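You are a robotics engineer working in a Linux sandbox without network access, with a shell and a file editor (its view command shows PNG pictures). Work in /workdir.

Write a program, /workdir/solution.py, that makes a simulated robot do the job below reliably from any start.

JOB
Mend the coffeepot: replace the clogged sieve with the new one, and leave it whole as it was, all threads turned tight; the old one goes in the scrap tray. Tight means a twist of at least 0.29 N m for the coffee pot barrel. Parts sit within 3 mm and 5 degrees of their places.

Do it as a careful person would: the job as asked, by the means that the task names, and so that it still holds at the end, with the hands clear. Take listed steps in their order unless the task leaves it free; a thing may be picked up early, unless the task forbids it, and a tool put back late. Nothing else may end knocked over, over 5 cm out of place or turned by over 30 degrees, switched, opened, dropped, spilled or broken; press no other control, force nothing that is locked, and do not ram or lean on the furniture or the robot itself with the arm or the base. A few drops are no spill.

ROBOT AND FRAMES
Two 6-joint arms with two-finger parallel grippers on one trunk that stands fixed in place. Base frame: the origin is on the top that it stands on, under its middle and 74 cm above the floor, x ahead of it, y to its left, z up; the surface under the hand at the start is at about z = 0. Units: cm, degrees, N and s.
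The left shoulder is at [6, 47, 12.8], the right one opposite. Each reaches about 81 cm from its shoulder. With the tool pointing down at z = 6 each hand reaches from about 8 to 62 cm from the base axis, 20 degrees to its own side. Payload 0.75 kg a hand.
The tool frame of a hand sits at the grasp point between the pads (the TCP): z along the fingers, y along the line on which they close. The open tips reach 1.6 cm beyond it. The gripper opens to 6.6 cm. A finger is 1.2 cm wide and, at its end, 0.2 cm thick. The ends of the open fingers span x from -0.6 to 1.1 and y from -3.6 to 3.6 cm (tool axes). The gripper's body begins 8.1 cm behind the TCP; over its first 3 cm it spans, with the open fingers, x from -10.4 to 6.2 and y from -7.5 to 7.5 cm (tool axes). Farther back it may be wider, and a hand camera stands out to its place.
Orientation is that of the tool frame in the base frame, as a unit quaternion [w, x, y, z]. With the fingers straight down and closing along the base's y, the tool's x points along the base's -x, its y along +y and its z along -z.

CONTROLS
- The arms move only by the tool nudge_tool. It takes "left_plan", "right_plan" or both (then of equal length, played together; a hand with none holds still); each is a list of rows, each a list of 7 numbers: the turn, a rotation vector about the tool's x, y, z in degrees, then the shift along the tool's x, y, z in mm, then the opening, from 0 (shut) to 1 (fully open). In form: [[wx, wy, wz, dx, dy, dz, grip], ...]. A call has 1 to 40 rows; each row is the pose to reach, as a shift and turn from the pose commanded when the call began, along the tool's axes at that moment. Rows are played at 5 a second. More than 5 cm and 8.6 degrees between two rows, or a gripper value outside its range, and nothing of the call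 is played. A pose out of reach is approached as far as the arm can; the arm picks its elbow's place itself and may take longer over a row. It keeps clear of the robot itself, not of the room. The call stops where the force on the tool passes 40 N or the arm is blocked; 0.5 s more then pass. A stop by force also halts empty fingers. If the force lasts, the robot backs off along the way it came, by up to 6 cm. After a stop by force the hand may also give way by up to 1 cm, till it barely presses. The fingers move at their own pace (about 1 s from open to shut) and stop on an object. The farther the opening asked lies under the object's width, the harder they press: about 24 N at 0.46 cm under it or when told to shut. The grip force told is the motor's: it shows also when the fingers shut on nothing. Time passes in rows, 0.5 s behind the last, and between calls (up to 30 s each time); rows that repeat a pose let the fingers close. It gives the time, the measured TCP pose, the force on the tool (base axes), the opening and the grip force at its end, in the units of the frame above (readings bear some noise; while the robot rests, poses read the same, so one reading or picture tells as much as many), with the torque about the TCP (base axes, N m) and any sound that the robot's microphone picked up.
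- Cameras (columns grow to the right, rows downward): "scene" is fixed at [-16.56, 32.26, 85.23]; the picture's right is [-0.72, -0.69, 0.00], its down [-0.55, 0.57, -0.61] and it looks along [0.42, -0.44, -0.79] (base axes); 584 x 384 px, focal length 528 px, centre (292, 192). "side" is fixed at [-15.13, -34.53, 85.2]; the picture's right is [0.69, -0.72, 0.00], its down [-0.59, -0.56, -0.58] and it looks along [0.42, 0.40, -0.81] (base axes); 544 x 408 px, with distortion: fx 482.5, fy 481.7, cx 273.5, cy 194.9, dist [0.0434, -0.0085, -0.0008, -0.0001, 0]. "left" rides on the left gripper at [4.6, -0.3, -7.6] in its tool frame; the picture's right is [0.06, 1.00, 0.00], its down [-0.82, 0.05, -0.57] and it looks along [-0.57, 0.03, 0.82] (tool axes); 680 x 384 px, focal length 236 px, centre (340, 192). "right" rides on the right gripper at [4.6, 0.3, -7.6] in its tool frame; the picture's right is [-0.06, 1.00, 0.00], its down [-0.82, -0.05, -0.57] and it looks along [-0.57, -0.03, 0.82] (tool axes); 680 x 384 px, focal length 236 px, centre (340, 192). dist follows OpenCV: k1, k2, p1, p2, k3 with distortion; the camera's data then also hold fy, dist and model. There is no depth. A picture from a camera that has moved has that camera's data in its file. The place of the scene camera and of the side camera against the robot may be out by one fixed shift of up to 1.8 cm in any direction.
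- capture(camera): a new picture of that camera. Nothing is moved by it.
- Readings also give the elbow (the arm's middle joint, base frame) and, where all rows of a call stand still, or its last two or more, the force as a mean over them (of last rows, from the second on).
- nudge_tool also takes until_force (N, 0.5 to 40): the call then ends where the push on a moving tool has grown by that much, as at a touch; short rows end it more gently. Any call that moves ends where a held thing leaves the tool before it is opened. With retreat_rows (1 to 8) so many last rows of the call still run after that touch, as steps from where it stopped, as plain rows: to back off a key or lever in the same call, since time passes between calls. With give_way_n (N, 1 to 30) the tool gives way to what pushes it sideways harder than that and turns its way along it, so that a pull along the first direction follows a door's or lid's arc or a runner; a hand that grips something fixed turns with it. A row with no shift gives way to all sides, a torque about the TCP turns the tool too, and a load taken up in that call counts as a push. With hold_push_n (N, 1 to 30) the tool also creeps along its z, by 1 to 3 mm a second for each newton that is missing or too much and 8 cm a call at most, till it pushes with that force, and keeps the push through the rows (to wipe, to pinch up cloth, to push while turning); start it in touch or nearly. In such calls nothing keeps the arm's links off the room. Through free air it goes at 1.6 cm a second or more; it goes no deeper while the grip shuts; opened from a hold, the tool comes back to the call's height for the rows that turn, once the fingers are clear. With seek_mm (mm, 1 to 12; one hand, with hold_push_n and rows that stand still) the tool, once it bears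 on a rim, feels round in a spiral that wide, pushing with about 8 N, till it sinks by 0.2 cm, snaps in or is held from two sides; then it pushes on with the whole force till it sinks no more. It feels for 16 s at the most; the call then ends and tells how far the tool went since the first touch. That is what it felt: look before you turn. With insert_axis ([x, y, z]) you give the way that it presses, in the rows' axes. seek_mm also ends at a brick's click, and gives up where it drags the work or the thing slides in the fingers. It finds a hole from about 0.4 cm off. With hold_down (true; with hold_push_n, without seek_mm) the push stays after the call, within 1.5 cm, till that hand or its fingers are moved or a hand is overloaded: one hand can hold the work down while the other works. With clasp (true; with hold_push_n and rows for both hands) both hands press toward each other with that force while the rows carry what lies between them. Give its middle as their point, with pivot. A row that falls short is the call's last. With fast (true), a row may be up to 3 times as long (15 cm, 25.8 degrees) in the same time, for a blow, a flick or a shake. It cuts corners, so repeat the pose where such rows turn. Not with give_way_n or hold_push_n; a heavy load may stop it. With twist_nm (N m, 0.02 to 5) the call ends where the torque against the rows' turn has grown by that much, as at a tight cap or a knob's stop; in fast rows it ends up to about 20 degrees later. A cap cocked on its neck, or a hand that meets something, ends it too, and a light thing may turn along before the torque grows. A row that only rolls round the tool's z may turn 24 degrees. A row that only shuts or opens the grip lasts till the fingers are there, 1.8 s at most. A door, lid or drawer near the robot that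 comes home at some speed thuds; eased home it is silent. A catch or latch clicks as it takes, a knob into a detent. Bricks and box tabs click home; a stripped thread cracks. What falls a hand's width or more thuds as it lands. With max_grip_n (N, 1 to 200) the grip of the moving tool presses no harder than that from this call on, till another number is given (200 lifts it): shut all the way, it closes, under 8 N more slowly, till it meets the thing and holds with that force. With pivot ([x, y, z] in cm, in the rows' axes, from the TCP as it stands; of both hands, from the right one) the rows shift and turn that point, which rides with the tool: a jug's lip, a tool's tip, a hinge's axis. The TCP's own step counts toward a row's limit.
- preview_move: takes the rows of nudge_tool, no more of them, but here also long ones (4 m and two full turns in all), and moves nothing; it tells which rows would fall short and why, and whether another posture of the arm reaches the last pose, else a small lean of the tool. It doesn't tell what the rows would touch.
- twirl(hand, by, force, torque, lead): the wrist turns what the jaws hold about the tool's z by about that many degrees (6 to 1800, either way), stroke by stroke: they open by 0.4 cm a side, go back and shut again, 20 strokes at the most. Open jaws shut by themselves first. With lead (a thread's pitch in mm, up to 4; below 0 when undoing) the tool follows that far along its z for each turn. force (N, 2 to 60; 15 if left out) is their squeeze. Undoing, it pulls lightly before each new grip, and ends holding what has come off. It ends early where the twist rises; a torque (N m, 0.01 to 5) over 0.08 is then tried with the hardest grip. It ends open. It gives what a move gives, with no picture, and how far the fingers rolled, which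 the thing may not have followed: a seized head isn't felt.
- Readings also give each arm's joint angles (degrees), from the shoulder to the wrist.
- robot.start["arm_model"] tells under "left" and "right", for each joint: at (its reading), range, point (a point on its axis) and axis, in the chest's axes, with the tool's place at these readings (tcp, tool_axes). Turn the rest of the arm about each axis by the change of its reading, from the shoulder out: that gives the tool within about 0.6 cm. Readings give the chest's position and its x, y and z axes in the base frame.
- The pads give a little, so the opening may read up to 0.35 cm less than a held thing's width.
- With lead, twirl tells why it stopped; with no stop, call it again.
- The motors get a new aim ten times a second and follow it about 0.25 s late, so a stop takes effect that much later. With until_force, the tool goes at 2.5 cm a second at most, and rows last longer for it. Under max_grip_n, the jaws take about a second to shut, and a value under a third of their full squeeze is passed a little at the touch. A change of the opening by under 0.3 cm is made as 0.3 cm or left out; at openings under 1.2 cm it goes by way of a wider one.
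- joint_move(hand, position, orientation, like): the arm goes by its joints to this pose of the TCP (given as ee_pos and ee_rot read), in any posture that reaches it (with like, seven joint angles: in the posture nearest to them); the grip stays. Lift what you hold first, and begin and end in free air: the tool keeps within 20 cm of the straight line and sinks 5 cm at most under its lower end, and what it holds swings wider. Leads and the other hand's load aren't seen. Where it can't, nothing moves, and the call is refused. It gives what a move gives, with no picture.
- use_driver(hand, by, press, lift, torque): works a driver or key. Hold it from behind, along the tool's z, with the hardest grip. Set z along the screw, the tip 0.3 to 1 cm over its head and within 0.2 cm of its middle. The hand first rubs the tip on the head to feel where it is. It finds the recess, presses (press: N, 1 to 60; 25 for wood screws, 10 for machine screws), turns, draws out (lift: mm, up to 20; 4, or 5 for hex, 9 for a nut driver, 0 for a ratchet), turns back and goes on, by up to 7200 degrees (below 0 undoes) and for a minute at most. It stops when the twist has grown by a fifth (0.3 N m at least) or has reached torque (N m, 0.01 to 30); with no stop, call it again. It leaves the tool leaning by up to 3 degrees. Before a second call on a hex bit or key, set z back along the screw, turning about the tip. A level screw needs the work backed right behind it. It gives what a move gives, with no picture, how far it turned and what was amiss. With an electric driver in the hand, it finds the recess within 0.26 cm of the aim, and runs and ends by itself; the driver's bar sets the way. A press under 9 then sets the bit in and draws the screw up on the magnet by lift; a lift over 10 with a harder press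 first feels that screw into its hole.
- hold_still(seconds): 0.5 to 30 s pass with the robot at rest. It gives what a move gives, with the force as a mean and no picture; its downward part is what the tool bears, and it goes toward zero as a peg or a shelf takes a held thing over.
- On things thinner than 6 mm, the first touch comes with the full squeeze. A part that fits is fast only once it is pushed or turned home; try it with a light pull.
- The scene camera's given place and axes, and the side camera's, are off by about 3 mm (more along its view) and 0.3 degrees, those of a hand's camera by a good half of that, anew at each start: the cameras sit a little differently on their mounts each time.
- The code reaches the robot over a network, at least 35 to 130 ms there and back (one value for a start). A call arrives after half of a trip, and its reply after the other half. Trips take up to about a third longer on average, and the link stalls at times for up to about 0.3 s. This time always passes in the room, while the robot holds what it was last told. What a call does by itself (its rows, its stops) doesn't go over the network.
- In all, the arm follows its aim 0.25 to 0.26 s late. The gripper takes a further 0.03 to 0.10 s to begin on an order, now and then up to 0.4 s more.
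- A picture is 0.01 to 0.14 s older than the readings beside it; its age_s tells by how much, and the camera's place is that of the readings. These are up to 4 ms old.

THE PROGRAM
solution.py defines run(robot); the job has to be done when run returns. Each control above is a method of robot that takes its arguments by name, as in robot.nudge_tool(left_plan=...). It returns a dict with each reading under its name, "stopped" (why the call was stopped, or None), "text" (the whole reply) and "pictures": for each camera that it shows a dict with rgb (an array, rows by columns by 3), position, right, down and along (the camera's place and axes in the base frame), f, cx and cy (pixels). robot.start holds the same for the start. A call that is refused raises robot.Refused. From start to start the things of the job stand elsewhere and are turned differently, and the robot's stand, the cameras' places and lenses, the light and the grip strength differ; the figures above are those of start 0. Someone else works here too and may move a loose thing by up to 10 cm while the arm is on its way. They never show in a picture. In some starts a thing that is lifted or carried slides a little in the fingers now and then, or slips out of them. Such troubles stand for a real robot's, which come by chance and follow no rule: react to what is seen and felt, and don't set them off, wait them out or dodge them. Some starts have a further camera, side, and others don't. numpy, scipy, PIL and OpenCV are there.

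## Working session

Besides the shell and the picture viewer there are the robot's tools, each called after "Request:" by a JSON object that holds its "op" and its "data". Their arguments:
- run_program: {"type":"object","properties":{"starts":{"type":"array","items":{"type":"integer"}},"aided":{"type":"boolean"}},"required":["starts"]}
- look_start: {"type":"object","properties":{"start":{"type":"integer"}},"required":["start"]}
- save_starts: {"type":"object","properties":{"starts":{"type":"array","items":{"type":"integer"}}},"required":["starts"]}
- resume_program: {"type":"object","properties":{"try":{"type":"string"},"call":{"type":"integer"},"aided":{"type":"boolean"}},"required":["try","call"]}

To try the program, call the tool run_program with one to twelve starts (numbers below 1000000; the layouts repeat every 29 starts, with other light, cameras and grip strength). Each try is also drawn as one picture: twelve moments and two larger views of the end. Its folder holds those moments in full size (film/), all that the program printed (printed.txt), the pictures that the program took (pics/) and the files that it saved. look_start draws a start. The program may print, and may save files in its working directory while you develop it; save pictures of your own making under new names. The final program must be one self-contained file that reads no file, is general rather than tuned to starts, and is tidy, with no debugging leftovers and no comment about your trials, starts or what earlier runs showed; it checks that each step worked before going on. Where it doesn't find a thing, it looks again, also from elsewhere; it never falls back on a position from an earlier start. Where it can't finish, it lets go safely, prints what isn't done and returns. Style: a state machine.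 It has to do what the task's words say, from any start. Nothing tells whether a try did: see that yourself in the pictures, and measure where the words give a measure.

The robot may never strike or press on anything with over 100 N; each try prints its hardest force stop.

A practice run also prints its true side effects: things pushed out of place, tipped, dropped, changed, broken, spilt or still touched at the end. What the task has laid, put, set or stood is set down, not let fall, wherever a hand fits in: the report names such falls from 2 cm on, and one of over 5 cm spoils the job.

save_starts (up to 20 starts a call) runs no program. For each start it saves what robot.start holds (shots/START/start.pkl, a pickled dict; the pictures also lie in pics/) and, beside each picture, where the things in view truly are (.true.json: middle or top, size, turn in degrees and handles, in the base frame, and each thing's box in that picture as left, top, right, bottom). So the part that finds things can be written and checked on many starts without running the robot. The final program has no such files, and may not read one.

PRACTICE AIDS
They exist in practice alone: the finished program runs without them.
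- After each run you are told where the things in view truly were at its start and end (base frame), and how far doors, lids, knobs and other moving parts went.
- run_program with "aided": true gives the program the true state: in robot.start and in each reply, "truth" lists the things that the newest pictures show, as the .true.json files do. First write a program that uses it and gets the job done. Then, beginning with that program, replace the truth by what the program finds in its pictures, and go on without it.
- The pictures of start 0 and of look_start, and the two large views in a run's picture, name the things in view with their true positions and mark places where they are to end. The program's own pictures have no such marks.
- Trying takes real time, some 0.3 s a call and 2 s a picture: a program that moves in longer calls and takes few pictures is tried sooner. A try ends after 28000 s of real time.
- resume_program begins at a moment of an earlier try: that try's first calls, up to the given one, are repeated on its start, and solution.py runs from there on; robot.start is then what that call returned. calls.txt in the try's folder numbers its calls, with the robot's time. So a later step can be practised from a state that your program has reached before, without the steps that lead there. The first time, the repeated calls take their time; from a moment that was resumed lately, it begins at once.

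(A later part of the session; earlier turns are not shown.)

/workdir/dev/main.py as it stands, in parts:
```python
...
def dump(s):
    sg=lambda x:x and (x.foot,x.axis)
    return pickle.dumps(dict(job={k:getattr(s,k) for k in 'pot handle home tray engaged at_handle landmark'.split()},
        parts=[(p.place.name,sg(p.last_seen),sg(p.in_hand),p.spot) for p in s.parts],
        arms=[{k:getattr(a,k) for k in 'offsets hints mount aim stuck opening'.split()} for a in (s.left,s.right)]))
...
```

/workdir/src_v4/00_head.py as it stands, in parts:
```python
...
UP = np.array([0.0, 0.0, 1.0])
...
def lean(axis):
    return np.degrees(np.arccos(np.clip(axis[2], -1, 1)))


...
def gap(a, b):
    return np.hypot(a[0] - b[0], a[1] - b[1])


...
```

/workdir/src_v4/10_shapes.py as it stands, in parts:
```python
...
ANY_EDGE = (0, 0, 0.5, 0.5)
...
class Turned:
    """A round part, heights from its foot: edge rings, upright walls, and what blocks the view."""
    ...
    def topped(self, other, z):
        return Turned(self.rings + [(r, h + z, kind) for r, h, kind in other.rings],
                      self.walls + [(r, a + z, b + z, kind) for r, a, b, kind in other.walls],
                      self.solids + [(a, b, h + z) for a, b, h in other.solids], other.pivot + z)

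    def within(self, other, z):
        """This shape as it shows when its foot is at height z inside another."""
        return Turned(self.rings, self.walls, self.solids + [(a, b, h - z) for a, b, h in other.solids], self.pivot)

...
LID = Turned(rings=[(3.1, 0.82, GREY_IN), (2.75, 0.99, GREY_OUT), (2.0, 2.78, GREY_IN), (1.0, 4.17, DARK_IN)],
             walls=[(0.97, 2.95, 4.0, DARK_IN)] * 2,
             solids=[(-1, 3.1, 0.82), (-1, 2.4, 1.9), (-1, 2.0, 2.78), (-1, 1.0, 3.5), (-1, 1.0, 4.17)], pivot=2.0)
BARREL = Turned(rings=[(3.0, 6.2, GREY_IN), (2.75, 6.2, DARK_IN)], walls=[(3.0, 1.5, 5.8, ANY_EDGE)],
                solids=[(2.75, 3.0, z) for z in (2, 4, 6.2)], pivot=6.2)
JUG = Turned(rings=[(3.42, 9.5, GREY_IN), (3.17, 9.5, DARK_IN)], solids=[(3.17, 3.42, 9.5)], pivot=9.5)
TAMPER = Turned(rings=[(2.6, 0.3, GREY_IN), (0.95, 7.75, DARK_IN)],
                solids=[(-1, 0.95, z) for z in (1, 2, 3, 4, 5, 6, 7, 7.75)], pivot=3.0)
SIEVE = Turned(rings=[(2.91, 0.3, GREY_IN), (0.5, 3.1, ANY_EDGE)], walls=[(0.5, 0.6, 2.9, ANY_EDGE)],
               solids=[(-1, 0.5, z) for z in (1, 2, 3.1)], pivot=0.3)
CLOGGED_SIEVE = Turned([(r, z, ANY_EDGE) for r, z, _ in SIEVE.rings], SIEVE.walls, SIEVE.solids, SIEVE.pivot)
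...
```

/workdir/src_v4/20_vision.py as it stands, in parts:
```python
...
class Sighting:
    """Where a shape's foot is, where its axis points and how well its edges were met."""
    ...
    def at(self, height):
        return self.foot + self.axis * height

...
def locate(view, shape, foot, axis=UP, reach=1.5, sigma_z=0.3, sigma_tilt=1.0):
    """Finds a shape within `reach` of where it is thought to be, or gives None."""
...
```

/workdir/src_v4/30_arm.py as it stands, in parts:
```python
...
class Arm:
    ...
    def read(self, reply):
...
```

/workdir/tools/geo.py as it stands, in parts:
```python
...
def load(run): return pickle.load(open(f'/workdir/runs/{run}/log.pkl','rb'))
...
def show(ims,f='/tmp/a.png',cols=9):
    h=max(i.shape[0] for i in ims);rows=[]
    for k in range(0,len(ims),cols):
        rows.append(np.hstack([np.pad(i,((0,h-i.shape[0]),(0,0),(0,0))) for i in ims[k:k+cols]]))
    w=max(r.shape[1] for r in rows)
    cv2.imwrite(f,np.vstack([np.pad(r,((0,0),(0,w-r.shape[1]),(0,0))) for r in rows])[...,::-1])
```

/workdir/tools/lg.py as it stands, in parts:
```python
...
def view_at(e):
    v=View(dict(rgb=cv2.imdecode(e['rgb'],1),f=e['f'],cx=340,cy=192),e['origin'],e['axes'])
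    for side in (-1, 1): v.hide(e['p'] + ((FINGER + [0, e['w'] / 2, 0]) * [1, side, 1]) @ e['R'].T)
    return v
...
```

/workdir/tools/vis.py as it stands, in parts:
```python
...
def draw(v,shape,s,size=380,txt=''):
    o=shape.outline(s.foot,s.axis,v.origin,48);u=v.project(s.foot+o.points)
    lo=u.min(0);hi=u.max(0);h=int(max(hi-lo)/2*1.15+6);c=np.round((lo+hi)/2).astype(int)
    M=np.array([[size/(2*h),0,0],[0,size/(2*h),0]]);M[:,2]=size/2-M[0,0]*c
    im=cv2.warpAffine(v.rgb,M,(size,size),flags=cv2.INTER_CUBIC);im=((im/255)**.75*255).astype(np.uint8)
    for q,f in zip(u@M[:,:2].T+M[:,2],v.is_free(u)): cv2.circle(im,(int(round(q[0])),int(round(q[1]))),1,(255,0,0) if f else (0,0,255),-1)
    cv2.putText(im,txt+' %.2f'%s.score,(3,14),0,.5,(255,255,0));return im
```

Request:
{"op": "run_program", "data": {"starts": [39], "aided": true}}

```text
start 39: the program ran to its end; ended at 16 s after 12 calls; force stops 0; side effects: none; picture: runs/049_start39/film.png
truly, at the start (base frame, cm): coffee pot jug middle [32.9, 1.3, 4.8], turned -131.0 degrees; new sieve middle [20.3, 26.7, 2.4], turned -4.0 degrees; coffee pot lid middle [33.1, 1.5, 16.5], turned -131.0 degrees; coffee pot barrel middle [33.1, 1.5, 11.7], turned -131.0 degrees; pasado scrap top [25.1, -22.1, 0.4], turned -116.0 degrees; scrap tray middle [25.1, -22.1, 0.9], turned -116.0 degrees; coffee pot board middle [25.6, 26.4, 0.4], turned -111.0 degrees; coffee pot leaflet middle [55.8, 4.2, 13.3], turned -85.0 degrees
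truly, at the end (base frame, cm): coffee pot jug middle [32.9, 1.3, 4.8], turned -131.0 degrees; new sieve middle [20.3, 26.7, 2.4], turned -4.0 degrees; coffee pot lid middle [33.1, 1.5, 16.5], turned -131.0 degrees; coffee pot barrel middle [33.1, 1.5, 11.7], turned -131.0 degrees; pasado scrap top [25.1, -22.1, 0.4], turned -116.0 degrees; scrap tray middle [25.1, -22.1, 0.9], turned -116.0 degrees; coffee pot board middle [25.6, 26.4, 0.4], turned -111.0 degrees; coffee pot leaflet middle [55.8, 4.2, 13.3], turned -85.0 degrees
```

```bash
cd /workdir && cat runs/049_start39/out.txt | cut -c1-220; ls runs/049_start39/film
```

```text
1 r jm<<module> 3s [ 16.55 -19.49  19.79] z [23.  42.4] q -40 23 48 F [1.1 6.8 3.6] Tz -0.2 w 6.59 0.0 {'position': [16.368623317239795, -19.567010881007608, 20.23658318188611], 'orientation': [np.float64(0.4178560232344
dt 2.6 dq [ 19.22 -57.23  91.43 -40.71 -86.63 -12.07] miss [-0.25  0.59 -0.22  0.26  0.33  0.23]
2 r jm<<module> 4s [ 16.52 -19.52  19.76] z [23.  42.4] q -41 23 48 F [1.9 7.5 3.8] Tz -0.17 w 6.59 0.1   
  creep [ 0.02 -0.11  0.15 -0.1  -0.11 -0.01]
3 r ease<jm 4s [ 16.56 -19.59  19.76] z [23.2 42.5] q -41 23 48 F [2.4 6.5 2.9] Tz 0.0 w 6.59 0.1   
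  eased [ 0.04 -0.28  0.32 -0.69 -0.12  0.6 ]
4 r jm<<module> 7s [ 19.83 -27.19  25.74] z [ 0.3 -0.1] q -0 95 0 F [-4.5 -5.  -6.9] Tz 0.0 w 6.59 0.0 {'position': [19.93922997987729, -27.086228763597603, 26.19075545708329], 'orientation': [np.float64(0.00348305520847
dt 2.3 dq [-23.8   21.21 -43.41  41.11  73.36 -48.54] miss [ 0.33 -0.57  0.96 -0.3  -0.47  0.21]
5 r jm<<module> 8s [ 19.82 -27.19  25.78] z [ 0.2 -0.1] q -0 96 0 F [-4.4 -3.9 -7. ] Tz -0.05 w 6.59 0.1   
  creep [-0.03  0.04 -0.1   0.05  0.12 -0.01]
6 r ease<jm 8s [ 19.83 -27.19  25.78] z [ 0.3 -0.1] q -0 96 0 F [-2.  -0.5 -0.8] Tz -0.02 w 6.59 0.0   
  eased [-0.03  0.04 -0.1   0.02  0.11 -0.08]
7 r jm<<module> 10s [ 20.59 -20.87  19.74] z [ 5.9 47.9] q 63 43 -84 F [5.8 5.1 2.7] Tz 0.19 w 6.59 0.0 {'position': [20.63980283390945, -20.944197751411824, 20.224889275339425], 'orientation': [np.float64(0.369314365490
dt 2.0 dq [-18.2  -14.11  39.04  63.53 -53.53 -83.82] miss [-0.11  0.63 -0.17 -0.33  0.74  0.03]
8 r jm<<module> 11s [ 20.59 -20.91  19.72] z [ 6.  47.9] q 63 43 -84 F [6.3 5.8 3. ] Tz 0.22 w 6.59 0.0   
  creep [-0.07 -0.05  0.08  0.07 -0.   -0.02]
9 r ease<jm 12s [ 20.59 -20.95  19.61] z [ 6.1 47.9] q 63 43 -84 F [5.5 5.4 2.2] Tz -0.02 w 6.59 0.1   
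  eased [-0.09 -0.08  0.34  0.29 -0.19 -0.47]
10 r jm<<module> 14s [ 19.83 -27.27  25.78] z [-0.4  0. ] q 0 96 -0 F [-2.7 -7.1 -6.3] Tz 0.0 w 6.59 0.1 {'position': [19.940126742743267, -27.086207354248316, 26.190863767126046], 'orientation': [np.float64(0.0034833872
dt 2.0 dq [ 18.1   14.09 -40.07 -63.22  53.33  84.12] miss [-0.31 -0.51  0.84  0.33 -0.13 -0.16]
11 r jm<<module> 15s [ 19.86 -27.28  25.83] z [-0.3 -0.1] q 0 96 -0 F [-3.2 -5.7 -7.3] Tz 0.04 w 6.59 0.1   
  creep [ 0.06  0.06 -0.15 -0.15  0.14  0.02]
12 r ease<jm 16s [ 19.87 -27.26  25.84] z [-0.2 -0. ] q 0 96 -0 F [ 0.3 -0.6  2.7] Tz -0.01 w 6.59 0.0   
  eased [ 0.06  0.05 -0.15 -0.14  0.08  0.02]
00_0s.png
01_0s.png
02_7s.png
03_7s.png
04_7s.png
05_7s.png
06_12s.png
07_12s.png
08_12s.png
09_12s.png
10_16s.png
11_16s.png
```

View /workdir/runs/049_start39/film.png

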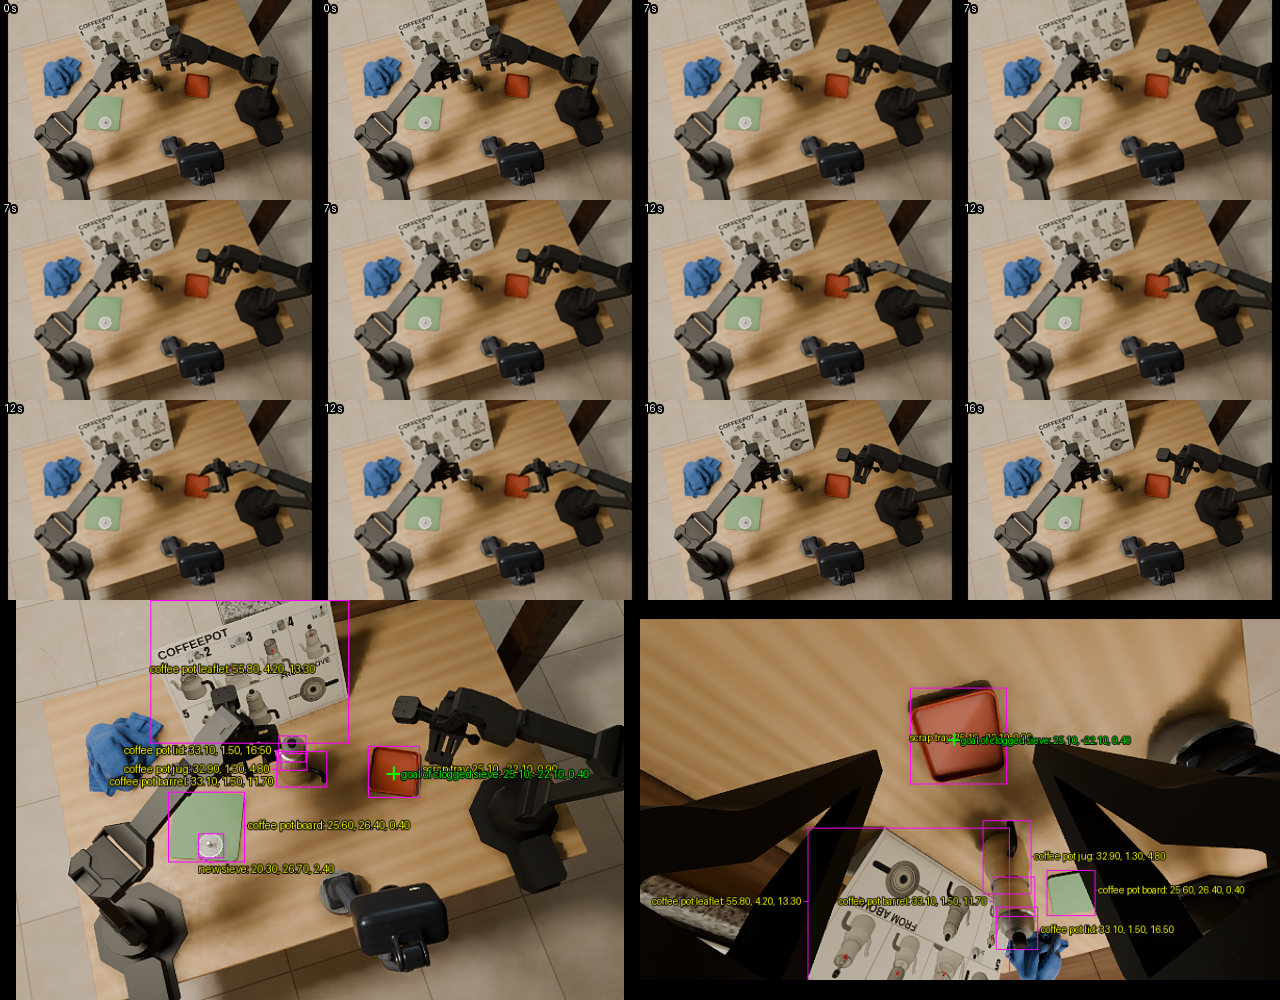

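```bash
cd /workdir && W=170 ./o 048_start45 '1,/STATE TAMPER_IN/d;/STATE LID_ON/,$d' 'new lid old' | sed -n '/== insert/,$p' | grep -v "trim<settle" | head -70
```

```text
== insert ['tamper'] call 423 engaged 720
== sight_past ['tamper'] call 423 engaged 720
424 l go<pass_over 609s [35.13 30.82 24.6 ] z [ 0.1 -0.1] q 2 92 32 F [-7.9  4.9 -7.2] Tz 0.0 w 1.84 32.5   
425 l go<pass_over 613s [27.92  3.95 24.53] z [-0.2  1.5] q 2 108 -5 F [-7.7 16.4 -9.9] Tz 0.04 w 1.84 32.8   
427 PIC l jug[22.4,1.5,4.8] y-99 t0 tam[27.5,3.6,21.2] y-128 t1 bar[22.5,1.8,11.7] y176 t0
== measure_held ['tamper', ''] call 427 engaged 720
    fit TAMPER [27.75  4.26 17.27] ax [ 0.2 -1.2] top [27.76  4.2  20.27] sc 0.64 d [ 0.   -0.05 -0.19] 0.7
   -> in hand [ 0.27 -0.03  7.33] [0.2 0.3]
    fit OPEN_POT [22.73  2.38 -0.18] ax [ 0.2 -0.1] top [22.78  2.35 14.62] sc 0.60 d [ 0.41  0.04 -0.18] 2.0
428 l go<pass_over 616s [17.1  -0.02 25.18] z [0.3 0.4] q 2 108 8 F [-2.   5.3 -1.3] Tz -0.08 w 1.84 32.9   
430 PIC l jug[22.4,1.5,4.8] y-99 t0 tam[16.7,-0.2,21.8] y-128 t1 bar[22.5,1.8,11.7] y176 t0
== measure_held ['tamper', ''] call 430 engaged 720
    fit TAMPER [17.08  0.28 17.78] ax [-0.6 -0.4] top [17.05  0.26 20.78] sc 0.60 d [ 0.06  0.   -0.08] 0.7
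   -> in hand [0.26 0.05 7.41] [ 0.1 -0.2]
    fit OPEN_POT [22.85  2.23  0.15] ax [-0.3  0.2] top [22.77  2.28 14.95] sc 0.61 d [-0.   -0.07  0.15] 2.0
   -> [22.82  2.32 14.76]
431 l go<insert 620s [22.96  2.16 24.19] z [-0.3  0.3] q 3 105 1 F [  7.1 -19.6   7.7] Tz -0.01 w 1.84 32.9   
432 l go<settle 621s [22.98  2.12 22.72] z [-0.2 -0. ] q 3 100 1 F [  7.4 -18.2   6.3] Tz 0.01 w 1.84 32.9   
435 l trim<descend 623s [22.87  2.05 22.61] z [-0.2 -0.2] q 3 100 2 F [ 1.8 -6.4 -0.7] Tz 0.0 w 1.84 32.6   
436 l trim<descend 624s [22.91  2.07 22.27] z [-0.3 -0. ] q 3 100 2 F [  5.5 -15.1   7. ] Tz 0.03 w 1.84 32.8   
437 l trim<descend 625s [22.89  2.13 21.58] z [-0.4  0.4] q 3 99 2 F [  6.3 -17.7   6. ] Tz -0.01 w 1.84 33.3   
438 l trim<descend 626s [22.92  2.01 20.55] z [-0.5  0.2] q 3 96 2 F [  7.  -17.5   6.2] Tz 0.01 w 1.84 32.8   
439 l trim<descend 627s [22.91  2.09 19.54] z [-0.3 -0.2] q 3 94 2 F [  6.4 -17.4   4.1] Tz 0.03 w 1.84 32.8   
440 l trim<descend 628s [22.86  2.11 18.6 ] z [-0.3 -0.4] q 3 91 2 F [  6.  -15.1   3.5] Tz 0.0 w 1.84 33.1   
441 l trim<descend 629s [22.9   2.11 17.78] z [-0.4 -0.4] q 3 90 2 F [  5.7 -13.2   3.5] Tz -0.04 w 1.84 33.2   
442 l trim<descend 630s [22.86  2.09 17.  ] z [ 0.1 -0.3] q 2 88 2 F [  4.9 -12.9   3.1] Tz -0.05 w 1.84 33.5   
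443 l trim<descend 631s [22.86  2.05 16.86] z [ 0.2 -0.4] q 2 88 2 F [  5.7 -12.    3.8] Tz 0.0 w 1.84 33.0   
444 l trim<descend 632s [22.95  2.12 16.08] z [-0.1 -0.5] q 3 86 2 F [ 0.3 -5.  -2. ] Tz 0.01 w 1.84 33.4   
445 l trim<descend 633s [22.97  2.12 15.97] z [ 0.1 -0.9] q 3 86 1 F [  5.8 -13.6   4.2] Tz 0.0 w 1.84 32.8   
446 l trim<descend 634s [22.95  2.12 15.96] z [ 0.2 -1.4] q 3 85 1 F [  6.  -13.    6.1] Tz 0.03 w 1.84 33.2   
447 l trim<descend 635s [22.79  2.   16.07] z [-0.2 -0.6] q 3 86 1 F [-3.6 14.6 -3.8] Tz 0.07 w 1.84 32.7   
448 l trim<descend 636s [22.85  1.98 15.98] z [-0.1 -0.2] q 3 87 1 F [-4.8 14.3 -3. ] Tz 0.0 w 1.84 33.5   
449 l trim<descend 636s [22.86  1.97 15.98] z [-0.1 -0.1] q 3 87 1 F [-3.3  6.9  2.8] Tz 0.04 w 1.84 32.9   
450 l trim<descend 637s [22.8   2.04 15.94] z [-0.3  0.2] q 3 87 1 F [-2.8  5.8  8.5] Tz 0.02 w 1.84 32.5   
451 l trim<descend 638s [22.86  1.96 15.95] z [-0.1 -0.1] q 3 87 1 F [ 0.6 -5.3 19.8] Tz -0.01 w 1.84 33.3   
452 l ease<let_go 639s [22.86  1.93 15.96] z [-0.1 -0.2] q 3 87 1 F [-3.4  7.8  5.7] Tz -0.03 w 1.84 33.4   
453 l grip<let_go 640s [22.92  1.8  15.77] z [-0.  -0.3] q 3 86 1 F [-2.3  7.3 -0.3] Tz -0.01 w 3.33 0.0   
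454 l go<let_go 642s [22.99  1.63 19.76] z [ 0.2 -0.6] q 2 94 1 F [-5.7 14.9 -7. ] Tz 0.03 w 3.33 0.0   
== is_seated ['tamper'] call 454 engaged 720
455 l go<pass_over 643s [22.79  2.25 21.97] z [-0.1  0.3] q 2 99 1 F [-0.9  1.3 -6.6] Tz 0.0 w 3.33 0.1   
457 PIC l jug[22.5,1.4,4.8] y-99 t0 tam[22.4,1.8,12.6] y-128 t0 bar[22.5,1.7,11.7] y176 t0
    fit OPEN_POT [22.74  2.14 -0.03] ax [0.1 0.6] top [22.77  2.3  14.77] sc 0.65 d [-0.    0.02 -0.03] 2.0
    fit WITHIN [24.25  1.27  8.68] ax [-3.9  1.8] top [24.05  1.36 11.67] sc 0.23 d [ 1.29 -0.87  0.1 ] 0.7
   -> False
!!!! TAMPER_IN call 457 Trouble('the tamper does not sit straight')
!!!! truth jug[22.5,1.4,4.8] y-99 t0 tam[22.4,1.8,12.6] y-128 t0 bar[22.5,1.7,11.7] y176 t0
!!!! truth jug[22.5,1.4,4.8] y-99 t0 tam[22.4,1.8,12.6] y-128 t0 bar[22.5,1.7,11.7] y176 t0
While trying to put the tamper in: the tamper does not sit straight.
== recover [] call 459 engaged 720
461 l ease<recover 647s [22.84  2.3  22.23] z [0.  0.1] q 2 99 1 F [ 1.4 -1.4 -3.1] Tz -0.05 w 3.33 0.2   
462 l go<recover 649s [22.86  2.23 26.01] z [0.1 0.1] q 2 108 1 F [ -5.9  17.8 -11.3] Tz 0.04 w 3.33 0.0   
463 r ease<recover 650s [ 19.88 -27.22  26.68] z [0.2 1.4] q 4 100 -2 F [-0.6  2.3  2.3] Tz -0.05 w 3.6 0.1   
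464 r go<recover 650s [ 20.03 -27.2   26.72] z [-0.4  0.5] q 4 101 -2 F [-4.5 -5.  -7.4] Tz -0.05 w 3.6 0.1   
#### STATE TAMPER_IN call 464
== put_in ['tamper'] call 464 engaged 720
== find ['tamper'] call 464 engaged 720
== is_seated ['tamper'] call 464 engaged 720
465 l go<pass_over 651s [22.83  2.24 22.03] z [0.1 0.5] q 2 99 1 F [  7.  -17.3   6.7] Tz 0.0 w 3.33 0.3   
467 PIC l jug[22.5,1.4,4.8] y-99 t0 tam[22.4,1.8,12.6] y-128 t0 bar[22.5,1.7,11.7] y176 t0
    fit OPEN_POT [22.76  2.14 -0.01] ax [0.  0.6] top [22.77  2.29 14.79] sc 0.65 d [ 0.01 -0.   -0.01] 2.0
    fit WITHIN [22.66  2.5   9.62] ax [-0.5  1.6] top [22.63  2.59 12.61] sc 0.49 d [-0.14  0.36  1.02] 0.7
   -> True
== is_seated ['tamper'] call 467 engaged 720
468 l go<pass_over 654s [22.63  2.29 22.07] z [-0.2 -0.2] q 3 98 2 F [  5.7 -17.3   6.7] Tz -0.04 w 3.33 0.1   
470 PIC l jug[22.5,1.4,4.8] y-99 t0 tam[22.4,1.8,12.6] y-128 t0 bar[22.5,1.7,11.7] y176 t0
    fit OPEN_POT [22.79  2.14  0.02] ax [-0.1  0.6] top [22.77  2.3  14.82] sc 0.64 d [-0.    0.    0.02] 2.0
    fit WITHIN [22.62  2.56  9.75] ax [-0.4  1.7] top [22.6   2.65 12.75] sc 0.51 d [-0.18  0.42  1.13] 0.7
   -> True
```

```bash
cd /workdir && ./py tools/lg.py fit 048_start45 457 467; grep -h -A4 "== is_seated \['tamper'\]" runs/048_start*/out.txt | grep WITHIN | cut -c1-130;  grep -h -A5 "== is_seated \['tamper'\]" runs/03[678]_start*/out.txt | grep WITHIN | cut -c1-130
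```

```text
    fit WITHIN [22.75  2.06  8.48] ax [-0.4  0.7] top [22.73  2.1  11.48] sc 0.36 d [ 0.01 -0.12 -0.06] 0.7
    fit WITHIN [23.3   1.88  7.9 ] ax [0.2 0.1] top [23.31  1.88 10.9 ] sc 0.28 d [ 0.05 -0.26 -0.66] 0.7
    fit WITHIN [23.55  2.78  7.45] ax [ 0.9 -0.5] top [23.6   2.76 10.45] sc 0.31 d [ 0.05 -0.45 -1.21] 0.7
    fit WITHIN [23.1   1.41  7.88] ax [-0.1  1.1] top [23.09  1.47 10.88] sc 0.31 d [ 0.08 -0.37 -0.69] 0.7
    fit WITHIN [22.99  1.66  8.7 ] ax [-1.3  0.1] top [22.92  1.66 11.7 ] sc 0.49 d [-0.01  0.04  0.04] 0.7
    fit WITHIN [22.91  1.34  8.3 ] ax [0.2 0.7] top [22.92  1.37 11.3 ] sc 0.28 d [ 0.07 -0.18 -0.32] 0.7
    fit WITHIN [22.5  1.8  9.4] ax [-0.2  0.4] top [22.49  1.82 12.4 ] sc 0.51 d [-0.12  0.2   0.72] 0.7
    fit WITHIN [23.42  1.99  7.59] ax [ 2.4 -1.6] top [23.54  1.91 10.59] sc 0.32 d [-0.06 -0.29 -1.07] 0.7
    fit WITHIN [22.9   1.77  8.01] ax [-0.5  0.4] top [22.88  1.8  11.01] sc 0.33 d [ 0.08 -0.35 -0.57] 0.7
    fit WITHIN [22.65  2.08 10.04] ax [-0.   0.5] top [22.65  2.11 13.04] sc 0.41 d [-0.16  0.5   1.51] 0.7
    fit WITHIN [22.26  1.96  9.6 ] ax [0.2 1.2] top [22.27  2.03 12.6 ] sc 0.42 d [-0.08  0.38  1.03] 0.7
    fit WITHIN [24.25  1.27  8.68] ax [-3.9  1.8] top [24.05  1.36 11.67] sc 0.23 d [ 1.29 -0.87  0.1 ] 0.7
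    fit WITHIN [22.66  2.5   9.62] ax [-0.5  1.6] top [22.63  2.59 12.61] sc 0.49 d [-0.14  0.36  1.02] 0.7
    fit WITHIN [22.62  2.56  9.75] ax [-0.4  1.7] top [22.6   2.65 12.75] sc 0.51 d [-0.18  0.42  1.13] 0.7
    fit WITHIN [22.37  1.91  7.52] ax [0.3 0.6] top [22.39  1.94 10.52] sc 0.41 d [ 0.02 -0.4  -0.99] 0.7
    fit WITHIN [23.05  1.64  8.19] ax [-0.5  0.1] top [23.02  1.64 11.19] sc 0.36 d [-0.04 -0.22 -0.35] 0.7
    fit WITHIN [23.3   2.24  8.95] ax [0.7 1.2] top [23.34  2.31 11.95] sc 0.46 d [-0.01  0.09  0.41] 0.7
    fit WITHIN [22.64  1.3   7.35] ax [0.4 0.6] top [22.66  1.34 10.35] sc 0.29 d [-0.01 -0.47 -1.2 ] 0.7
    fit WITHIN [22.92  1.44  7.59] ax [ 0.  -0.2] top [22.92  1.43 10.59] sc 0.40 d [ 0.01 -0.41 -1.01] 0.7
    fit WITHIN [22.34  2.74  9.31] ax [-0.7  0.3] top [22.3   2.75 12.3 ] sc 0.52 d [-0.14  0.22  0.74] 0.7
    fit WITHIN [23.26  2.24  9.54] ax [0.  0.1] top [23.26  2.25 12.54] sc 0.47 d [-0.12  0.22  0.92] 0.7
    fit WITHIN [23.04  1.89  7.88] ax [0.2 0.2] top [23.05  1.91 10.88] sc 0.30 d [ 0.02 -0.33 -0.74] 0.7
    fit WITHIN [23.07  2.4   9.51] ax [ 0.8 -0.2] top [23.11  2.39 12.51] sc 0.43 d [-0.05  0.27  0.88] 0.7
    fit WITHIN [22.84  1.73  7.88] ax [-0.1  0.5] top [22.83  1.76 10.88] sc 0.27 d [ 0.04 -0.31 -0.6 ] 0.7
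    fit WITHIN [23.42  2.75  9.55] ax [-0.5  0.4] top [23.4   2.78 12.55] sc 0.52 d [-0.19  0.34  0.93] 0.7
    fit WITHIN [23.12  1.73  9.34] ax [-0.5  0.4] top [23.1   1.75 12.34] sc 0.45 d [-0.07  0.2   0.69] 0.7
    fit WITHIN [23.28  1.22  7.92] ax [-1.4  1.2] top [23.21  1.28 10.92] sc 0.41 d [ 0.11 -0.29 -0.71] 0.7
    fit WITHIN [22.8   1.67  8.6 ] ax [1.  0.1] top [22.86  1.67 11.6 ] sc 0.36 d [-0.08  0.05 -0.04] 0.7
    fit WITHIN [22.84  1.6   7.19] ax [0.7 0.1] top [22.87  1.61 10.19] sc 0.30 d [ 0.01 -0.52 -1.44] 0.7
    fit WITHIN [22.87  1.74  9.4 ] ax [-0.4  0.5] top [22.85  1.77 12.4 ] sc 0.52 d [-0.15  0.22  0.77] 0.7
    fit WITHIN [23.33  1.78  9.17] ax [-0.5  0.2] top [23.3   1.79 12.17] sc 0.49 d [0.01 0.06 0.63] 0.7
    fit WITHIN [23.18  1.82  8.09] ax [-0.7  0.2] top [23.15  1.83 11.09] sc 0.34 d [ 0.02 -0.34 -0.55] 0.7
    fit WITHIN [22.69  2.33  9.29] ax [-0.5  0.3] top [22.67  2.35 12.29] sc 0.58 d [-0.08  0.24  0.76] 0.7
    fit WITHIN [24.75  2.09  9.46] ax [0.3 0.4] top [24.76  2.11 12.46] sc 0.36 d [-0.09  0.28  0.89] 0.7
    fit WITHIN [22.65  1.49  8.44] ax [ 2.1 -0.5] top [22.76  1.47 11.44] sc 0.26 d [-0.15  0.03 -0.12] 0.7
```

View /tmp/a.png

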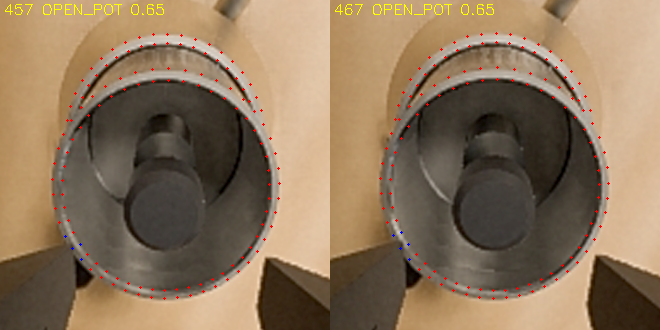

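```bash
cd /workdir && cat tools/lg.py; ./mk log main; cat > tools/seat.py <<'EOF'
import sys,glob,re,pickle
import numpy as np,cv2
from lg import *
def collect(part,runs):
    out=[]
    for f in sorted(sum((glob.glob(f'/workdir/runs/{r}_start*/out.txt') for r in runs),[])):
        run=f.split('/')[-2];L=open(f).read().split('\n');ns=[]
        for i,l in enumerate(L):
            if l.startswith("== is_seated ['%s']"%part):
                for m in L[i+1:i+12]:
                    if ' PIC ' in m: ns.append(int(m.split()[0]));break
        if not ns: continue
        for e in pickle.load(open(f'/workdir/runs/{run}/log.pkl','rb')):
            if e['n'] in ns and len(e['fits'])>1: out.append((run,e))
    return out
if __name__=='__main__':
    D={p:collect(p,['036','037','038','048']) for p in('tamper','new sieve','barrel','lid')}
    print({p:len(v) for p,v in D.items()});pickle.dump(D,open('/tmp/seat.pkl','wb'))
EOF
./py tools/seat.py
```

```text
from vis import *
def load_log(run):
    d=glob.glob(f'/workdir/runs/{run}/log.pkl')[0];return {e['n']:e for e in pickle.load(open(d,'rb'))}
FINGER = np.array([[0.9, 0, 1.6], [-0.15, 0, 1.6], [-1.2, 0, -4.5], [2.0, 0, -4.5], [2.0, 3.2, -4.5], [-1.2, 7, -4.5]])
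def view_at(e):
    v=View(dict(rgb=cv2.imdecode(e['rgb'],1),f=e['f'],cx=340,cy=192),e['origin'],e['axes'])
    for side in (-1, 1): v.hide(e['p'] + ((FINGER + [0, e['w'] / 2, 0]) * [1, side, 1]) @ e['R'].T)
    return v
def bright(rgb,g=.7): return ((rgb/255)**g*255).astype(np.uint8)
def fits(e,size=330):
    v=view_at(e);out=[]
    for name,foot,axis,k,rf,ra,sc,free in e['fits']:
        if name not in globals() or not isinstance(globals()[name],Turned): continue
        v.free=np.unpackbits(free)[:v.free.size].reshape(v.free.shape)
        out.append(draw(v,globals()[name],Sighting(rf,ra,sc),size,f"{e['n']} {name}"))
    return out
if __name__=='__main__':
    L=load_log(sys.argv[2]);ns=[int(a) for a in sys.argv[3:]]
    if sys.argv[1]=='raw':
        ims=[]
        for n in ns:
            im=bright(view_at(L[n]).rgb).copy();cv2.putText(im,str(n),(5,20),0,.7,(255,255,0));ims.append(im)
        show(ims,cols=2)
    else: show([im for n in ns or L for im in fits(L[n],330 if ns else 220)],cols=4 if ns else 6)
{'tamper': 35, 'new sieve': 34, 'barrel': 33, 'lid': 66}
```

```bash
cd /workdir && cat tools/vis.py | head -40; cat > tools/seat2.py <<'EOF'
from lg import *
D=pickle.load(open('/tmp/seat.pkl','rb'))
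OPEN_POT=JUG.topped(BARREL,8.6)
ims=[]
for run,e in D['tamper'][::2]:
    v=view_at(e);pot=Sighting(*e['fits'][0][4:6])
    ims.append(draw(v,TAMPER.within(OPEN_POT,8.6),Sighting(pot.at(8.6),pot.axis),300,run[4:]))
show(ims[:15],cols=5)
EOF
./py tools/seat2.py
```

```text
import sys,pickle,json,glob,time
exec(''.join(open('/workdir/src/'+f).read() for f in ['00_head.py','10_shapes.py','20_vision.py']))
OPEN_POT=JUG.topped(BARREL,8.6);WHOLE_POT=OPEN_POT.topped(LID,14.2)
from geo import pics,cam,show,load
np.set_printoptions(precision=2,suppress=True,linewidth=200)
def fingers(v,p,R,w):
    for sg in (-1,1):
        P=np.array([[.8,0,1.7],[-.4,0,1.7],[.8,.3,1.7],[-2,.2,-4],[2.1,.2,-4],[2.1,3,-4],[-2,6,-5]])*[1,sg,1]+[0,sg*w/2,0]
        v.hide(p+P@R.T)
def view_of(e):
    c=cam(e);v=View(e['o']['pictures'][e['cam']],c[0],c[1]);fingers(v,e['p'],e['R'],e['o'][e['cam']+'_width']);return v
def start_view(s,h):
    st=pickle.load(open(f'/workdir/shots/{s}/start.pkl','rb'));p=st['pictures'][h]
    v=View(p,np.array(p['position']),Rotation.from_matrix(np.stack([p['right'],p['down'],p['along']],1)).as_matrix())
    fingers(v,np.array(st[h+'_ee_pos']),from_quat(st[h+'_ee_rot']),6.6);return v
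def start_truth(s):
    T={}
    for f in glob.glob(f'/workdir/shots/{s}/pics/*.true.json'):
        j=json.load(open(f));j=j['things'] if isinstance(j,dict) and 'things' in j else j
        for t in j:T[t['name']]=t
    return T
def draw(v,shape,s,size=380,txt=''):
    o=shape.outline(s.foot,s.axis,v.origin,48);u=v.project(s.foot+o.points)
    lo=u.min(0);hi=u.max(0);h=int(max(hi-lo)/2*1.15+6);c=np.round((lo+hi)/2).astype(int)
    M=np.array([[size/(2*h),0,0],[0,size/(2*h),0]]);M[:,2]=size/2-M[0,0]*c
    im=cv2.warpAffine(v.rgb,M,(size,size),flags=cv2.INTER_CUBIC);im=((im/255)**.75*255).astype(np.uint8)
    for q,f in zip(u@M[:,:2].T+M[:,2],v.is_free(u)): cv2.circle(im,(int(round(q[0])),int(round(q[1]))),1,(255,0,0) if f else (0,0,255),-1)
    cv2.putText(im,txt+' %.2f'%s.score,(3,14),0,.5,(255,255,0));return im
```

View /tmp/a.png

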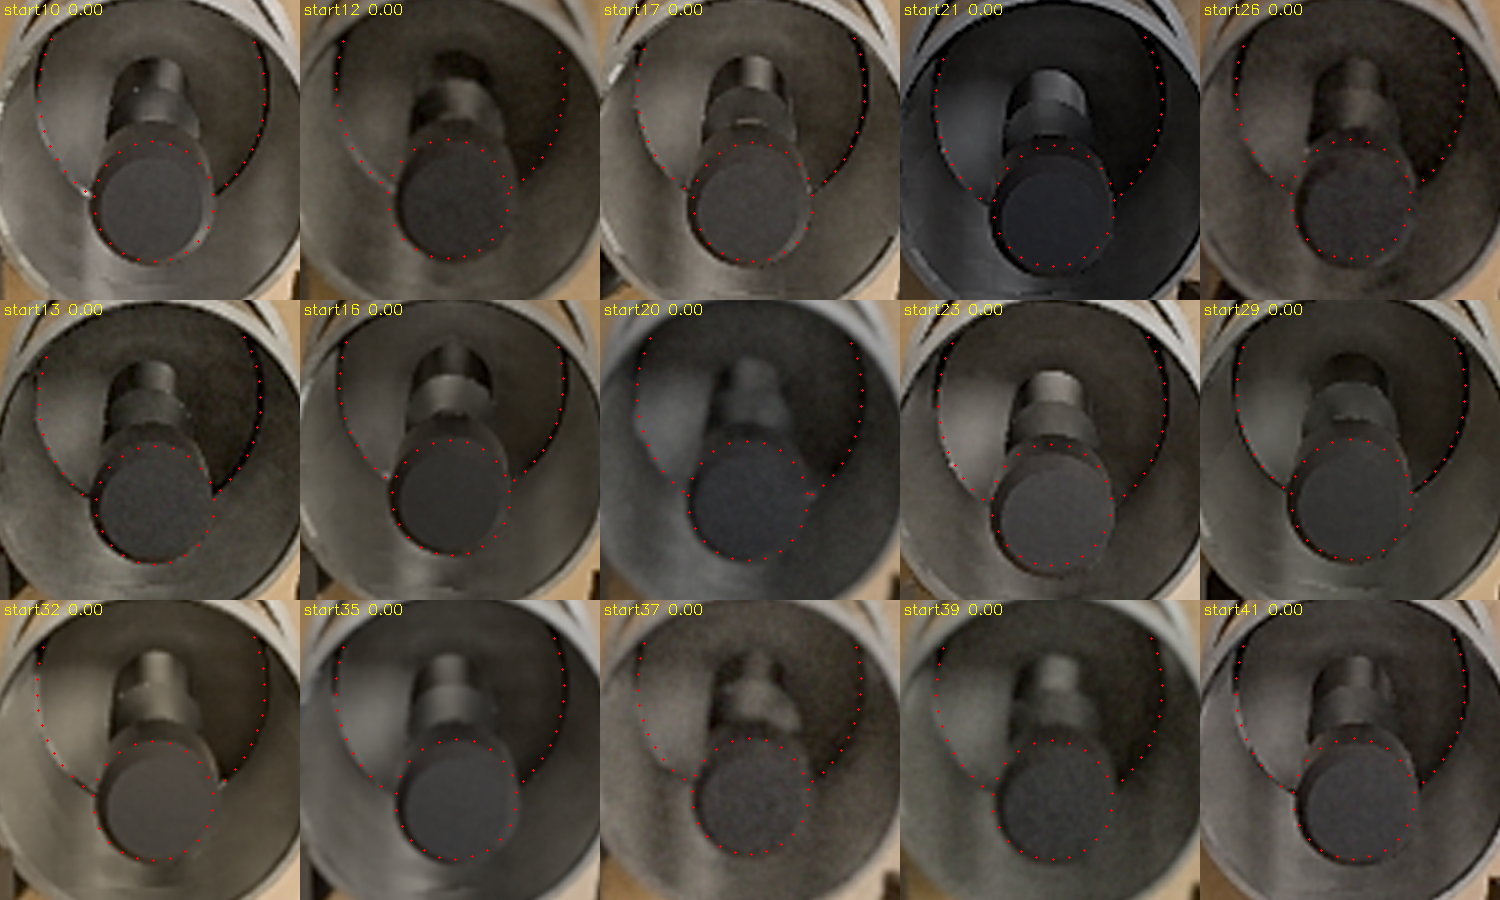

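```bash
cd /workdir && cat > tools/seat3.py <<'EOF'
from lg import *
D=pickle.load(open('/tmp/seat.pkl','rb'))
BR=(0,0,1,0)
def T(rings,walls=()): return Turned(rings,walls,TAMPER.solids,7.0)
V={'now':TAMPER,
 'any':T([(2.65,.3,ANY_EDGE),(.97,7.75,ANY_EDGE)]),
 'br':T([(2.65,.3,BR),(.97,7.75,BR)]),
 'br2':T([(2.65,.3,BR)]+[(.97,7.75,BR)]*2,[(.97,6.3,7.7,BR)]),
 'knob':T([(.97,7.75,BR)],[(.97,6.3,7.7,BR)]),
}
for name,sh in V.items():
  for sz,st in((.4,6),(.15,3)):
    res={}
    for kind,seat in(('tamper',8.6),('barrel',9.2)):
        r=[]
        for run,e in D[kind]:
            v=view_at(e);pot=Sighting(*e['fits'][0][4:6])
            s=locate(v,sh.within(JUG.topped(BARREL,seat),8.6),pot.at(8.6),UP,.7,sz,st)
            r.append((s.score,gap(s.at(7),pot.at(15.6)),lean(s.axis),s.at(7)[2]-pot.at(15.6)[2]) if s else (0,9,9,0))
        r=np.array(r);ok=(r[:,1]<.6)&(r[:,2]<7.5)
        print(name,sz,kind,'pass %d/%d'%(ok.sum(),len(r)),'score',np.percentile(r[:,0],[0,10,50,90,100]),'gap',np.percentile(r[:,1],[0,50,90,100]),'dz',np.percentile(r[:,3],[0,100]))
EOF
./py tools/seat3.py
```

```text
now 0.4 tamper pass 34/35 score [0.23 0.28 0.4  0.51 0.58] gap [0.02 0.31 0.5  1.3 ] dz [-1.44  1.51]
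now 0.4 barrel pass 25/33 score [0.   0.23 0.3  0.36 0.44] gap [0.01 0.25 1.   9.  ] dz [-0.76  1.76]
now 0.15 tamper pass 32/35 score [0.23 0.28 0.37 0.5  0.57] gap [0.04 0.23 0.38 1.68] dz [-0.67  0.8 ]
now 0.15 barrel pass 20/33 score [0.   0.   0.28 0.37 0.44] gap [0.04 0.31 9.   9.  ] dz [-0.62  0.79]
any 0.4 tamper pass 35/35 score [0.55 0.59 0.64 0.69 0.73] gap [0.03 0.11 0.22 0.27] dz [0.17 0.57]
any 0.4 barrel pass 33/33 score [0.35 0.36 0.41 0.48 0.51] gap [0.   0.12 0.21 0.51] dz [0.38 0.93]
any 0.15 tamper pass 35/35 score [0.54 0.58 0.63 0.7  0.72] gap [0.03 0.12 0.2  0.26] dz [-0.1   0.55]
any 0.15 barrel pass 32/33 score [0.28 0.35 0.39 0.45 0.48] gap [0.01 0.11 0.39 0.71] dz [-0.54  0.65]
br 0.4 tamper pass 35/35 score [0.57 0.65 0.69 0.74 0.76] gap [0.03 0.11 0.2  0.26] dz [0.23 0.6 ]
br 0.4 barrel pass 33/33 score [0.35 0.41 0.47 0.51 0.53] gap [0.02 0.13 0.2  0.27] dz [0.41 0.89]
br 0.15 tamper pass 35/35 score [0.58 0.63 0.67 0.73 0.76] gap [0.03 0.11 0.17 0.26] dz [0.   0.55]
br 0.15 barrel pass 32/33 score [0.34 0.37 0.43 0.47 0.49] gap [0.03 0.15 0.25 0.65] dz [-0.09  0.65]
br2 0.4 tamper pass 35/35 score [0.55 0.62 0.69 0.74 0.76] gap [0.02 0.09 0.19 0.23] dz [0.14 0.51]
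br2 0.4 barrel pass 25/33 score [0.32 0.33 0.4  0.42 0.44] gap [0.02 0.25 0.84 1.16] dz [-2.03  0.85]
br2 0.15 tamper pass 35/35 score [0.56 0.63 0.69 0.73 0.76] gap [0.01 0.1  0.18 0.25] dz [0.09 0.53]
br2 0.15 barrel pass 17/33 score [0.29 0.32 0.36 0.42 0.43] gap [0.07 0.55 0.96 1.09] dz [-0.58  0.63]
knob 0.4 tamper pass 35/35 score [0.49 0.61 0.71 0.75 0.78] gap [0.01 0.08 0.21 0.39] dz [-0.02  0.72]
knob 0.4 barrel pass 6/33 score [0.3  0.38 0.47 0.51 0.54] gap [0.24 0.64 0.98 1.19] dz [-1.58  0.92]
knob 0.15 tamper pass 35/35 score [0.46 0.6  0.68 0.74 0.76] gap [0.03 0.09 0.21 0.28] dz [-0.45  0.55]
knob 0.15 barrel pass 7/33 score [0.29 0.3  0.39 0.47 0.49] gap [0.22 0.89 1.18 1.31] dz [-0.6   0.19]
```

```bash
cd /workdir && cat > tools/seat4.py <<'EOF'
from lg import *
D=pickle.load(open('/tmp/seat.pkl','rb'))
P=lambda x:np.percentile(x,[0,10,50,90,100])
def ev(name,kind,sh,seat,grip,sz=.4,st=6,reach=.7,lim=7.5):
    r=[]
    for run,e in D[kind]:
        v=view_at(e);pot=Sighting(*e['fits'][0][4:6])
        s=locate(v,sh,pot.at(seat),UP,reach,sz,st)
        r.append((s.score,gap(s.at(grip),pot.at(seat+grip)),lean(s.axis),s.at(grip)[2]-pot.at(seat+grip)[2]) if s else (0,9,9,0))
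    r=np.array(r);ok=(r[:,1]<.6)&(r[:,2]<lim)
    print(name,kind,'pass %d/%d'%(ok.sum(),len(r)),'score',P(r[:,0]),'gap',P(r[:,1])[2:],'lean',P(r[:,2])[2:],'dz',P(r[:,3])[[0,2,4]])
if __name__=='__main__':
    ev('sieve','new sieve',SIEVE.within(JUG,8.3),8.3,2.5)
    ev('sieve any','new sieve',CLOGGED_SIEVE.within(JUG,8.3),8.3,2.5)
    ev('barrel','barrel',BARREL,9.2,5.1,lim=4.5)
    ev('lid','lid',LID,14.2,4.75,lim=4.5)
    for k in ('tamper','barrel'):
        ev('knob any',k,Turned([(.97,7.75,ANY_EDGE)],[(.97,6.3,7.7,ANY_EDGE)],pivot=7),8.6,7)
        ev('knob any 8',k,Turned([(.97,7.9,ANY_EDGE)],[(.97,6.4,7.8,ANY_EDGE)],pivot=7),8.6,7)
EOF
./py tools/seat4.py
```

```text
sieve new sieve pass 34/34 score [0.49 0.54 0.66 0.72 0.78] gap [0.12 0.24 0.3 ] lean [1.41 2.34 3.9 ] dz [-0.65 -0.04  1.2 ]
sieve any new sieve pass 34/34 score [0.56 0.62 0.7  0.75 0.8 ] gap [0.12 0.25 0.3 ] lean [1.28 1.83 2.19] dz [-0.57  0.02  1.2 ]
barrel barrel pass 33/33 score [0.48 0.51 0.56 0.6  0.63] gap [0.03 0.07 0.1 ] lean [1.35 2.43 3.24] dz [-0.05  0.06  0.19]
lid lid pass 66/66 score [0.47 0.54 0.58 0.61 0.67] gap [0.02 0.04 0.04] lean [0.58 1.01 1.62] dz [-0.03 -0.01  0.08]
knob any tamper pass 35/35 score [0.52 0.58 0.65 0.7  0.72] gap [0.11 0.17 0.27] lean [4.6  6.18 6.71] dz [-0.2   0.19  0.48]
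knob any 8 tamper pass 35/35 score [0.51 0.57 0.65 0.7  0.72] gap [0.11 0.2  0.31] lean [4.73 6.44 7.31] dz [-0.38  0.06  0.29]
knob any barrel pass 13/33 score [0.3  0.33 0.41 0.47 0.51] gap [0.65 1.12 1.49] lean [ 5.01  8.49 12.01] dz [-1.66 -0.93 -0.19]
knob any 8 barrel pass 6/33 score [0.27 0.32 0.38 0.47 0.5 ] gap [0.69 1.01 1.25] lean [ 5.82 10.16 11.66] dz [-1.58 -1.05 -0.12]
```

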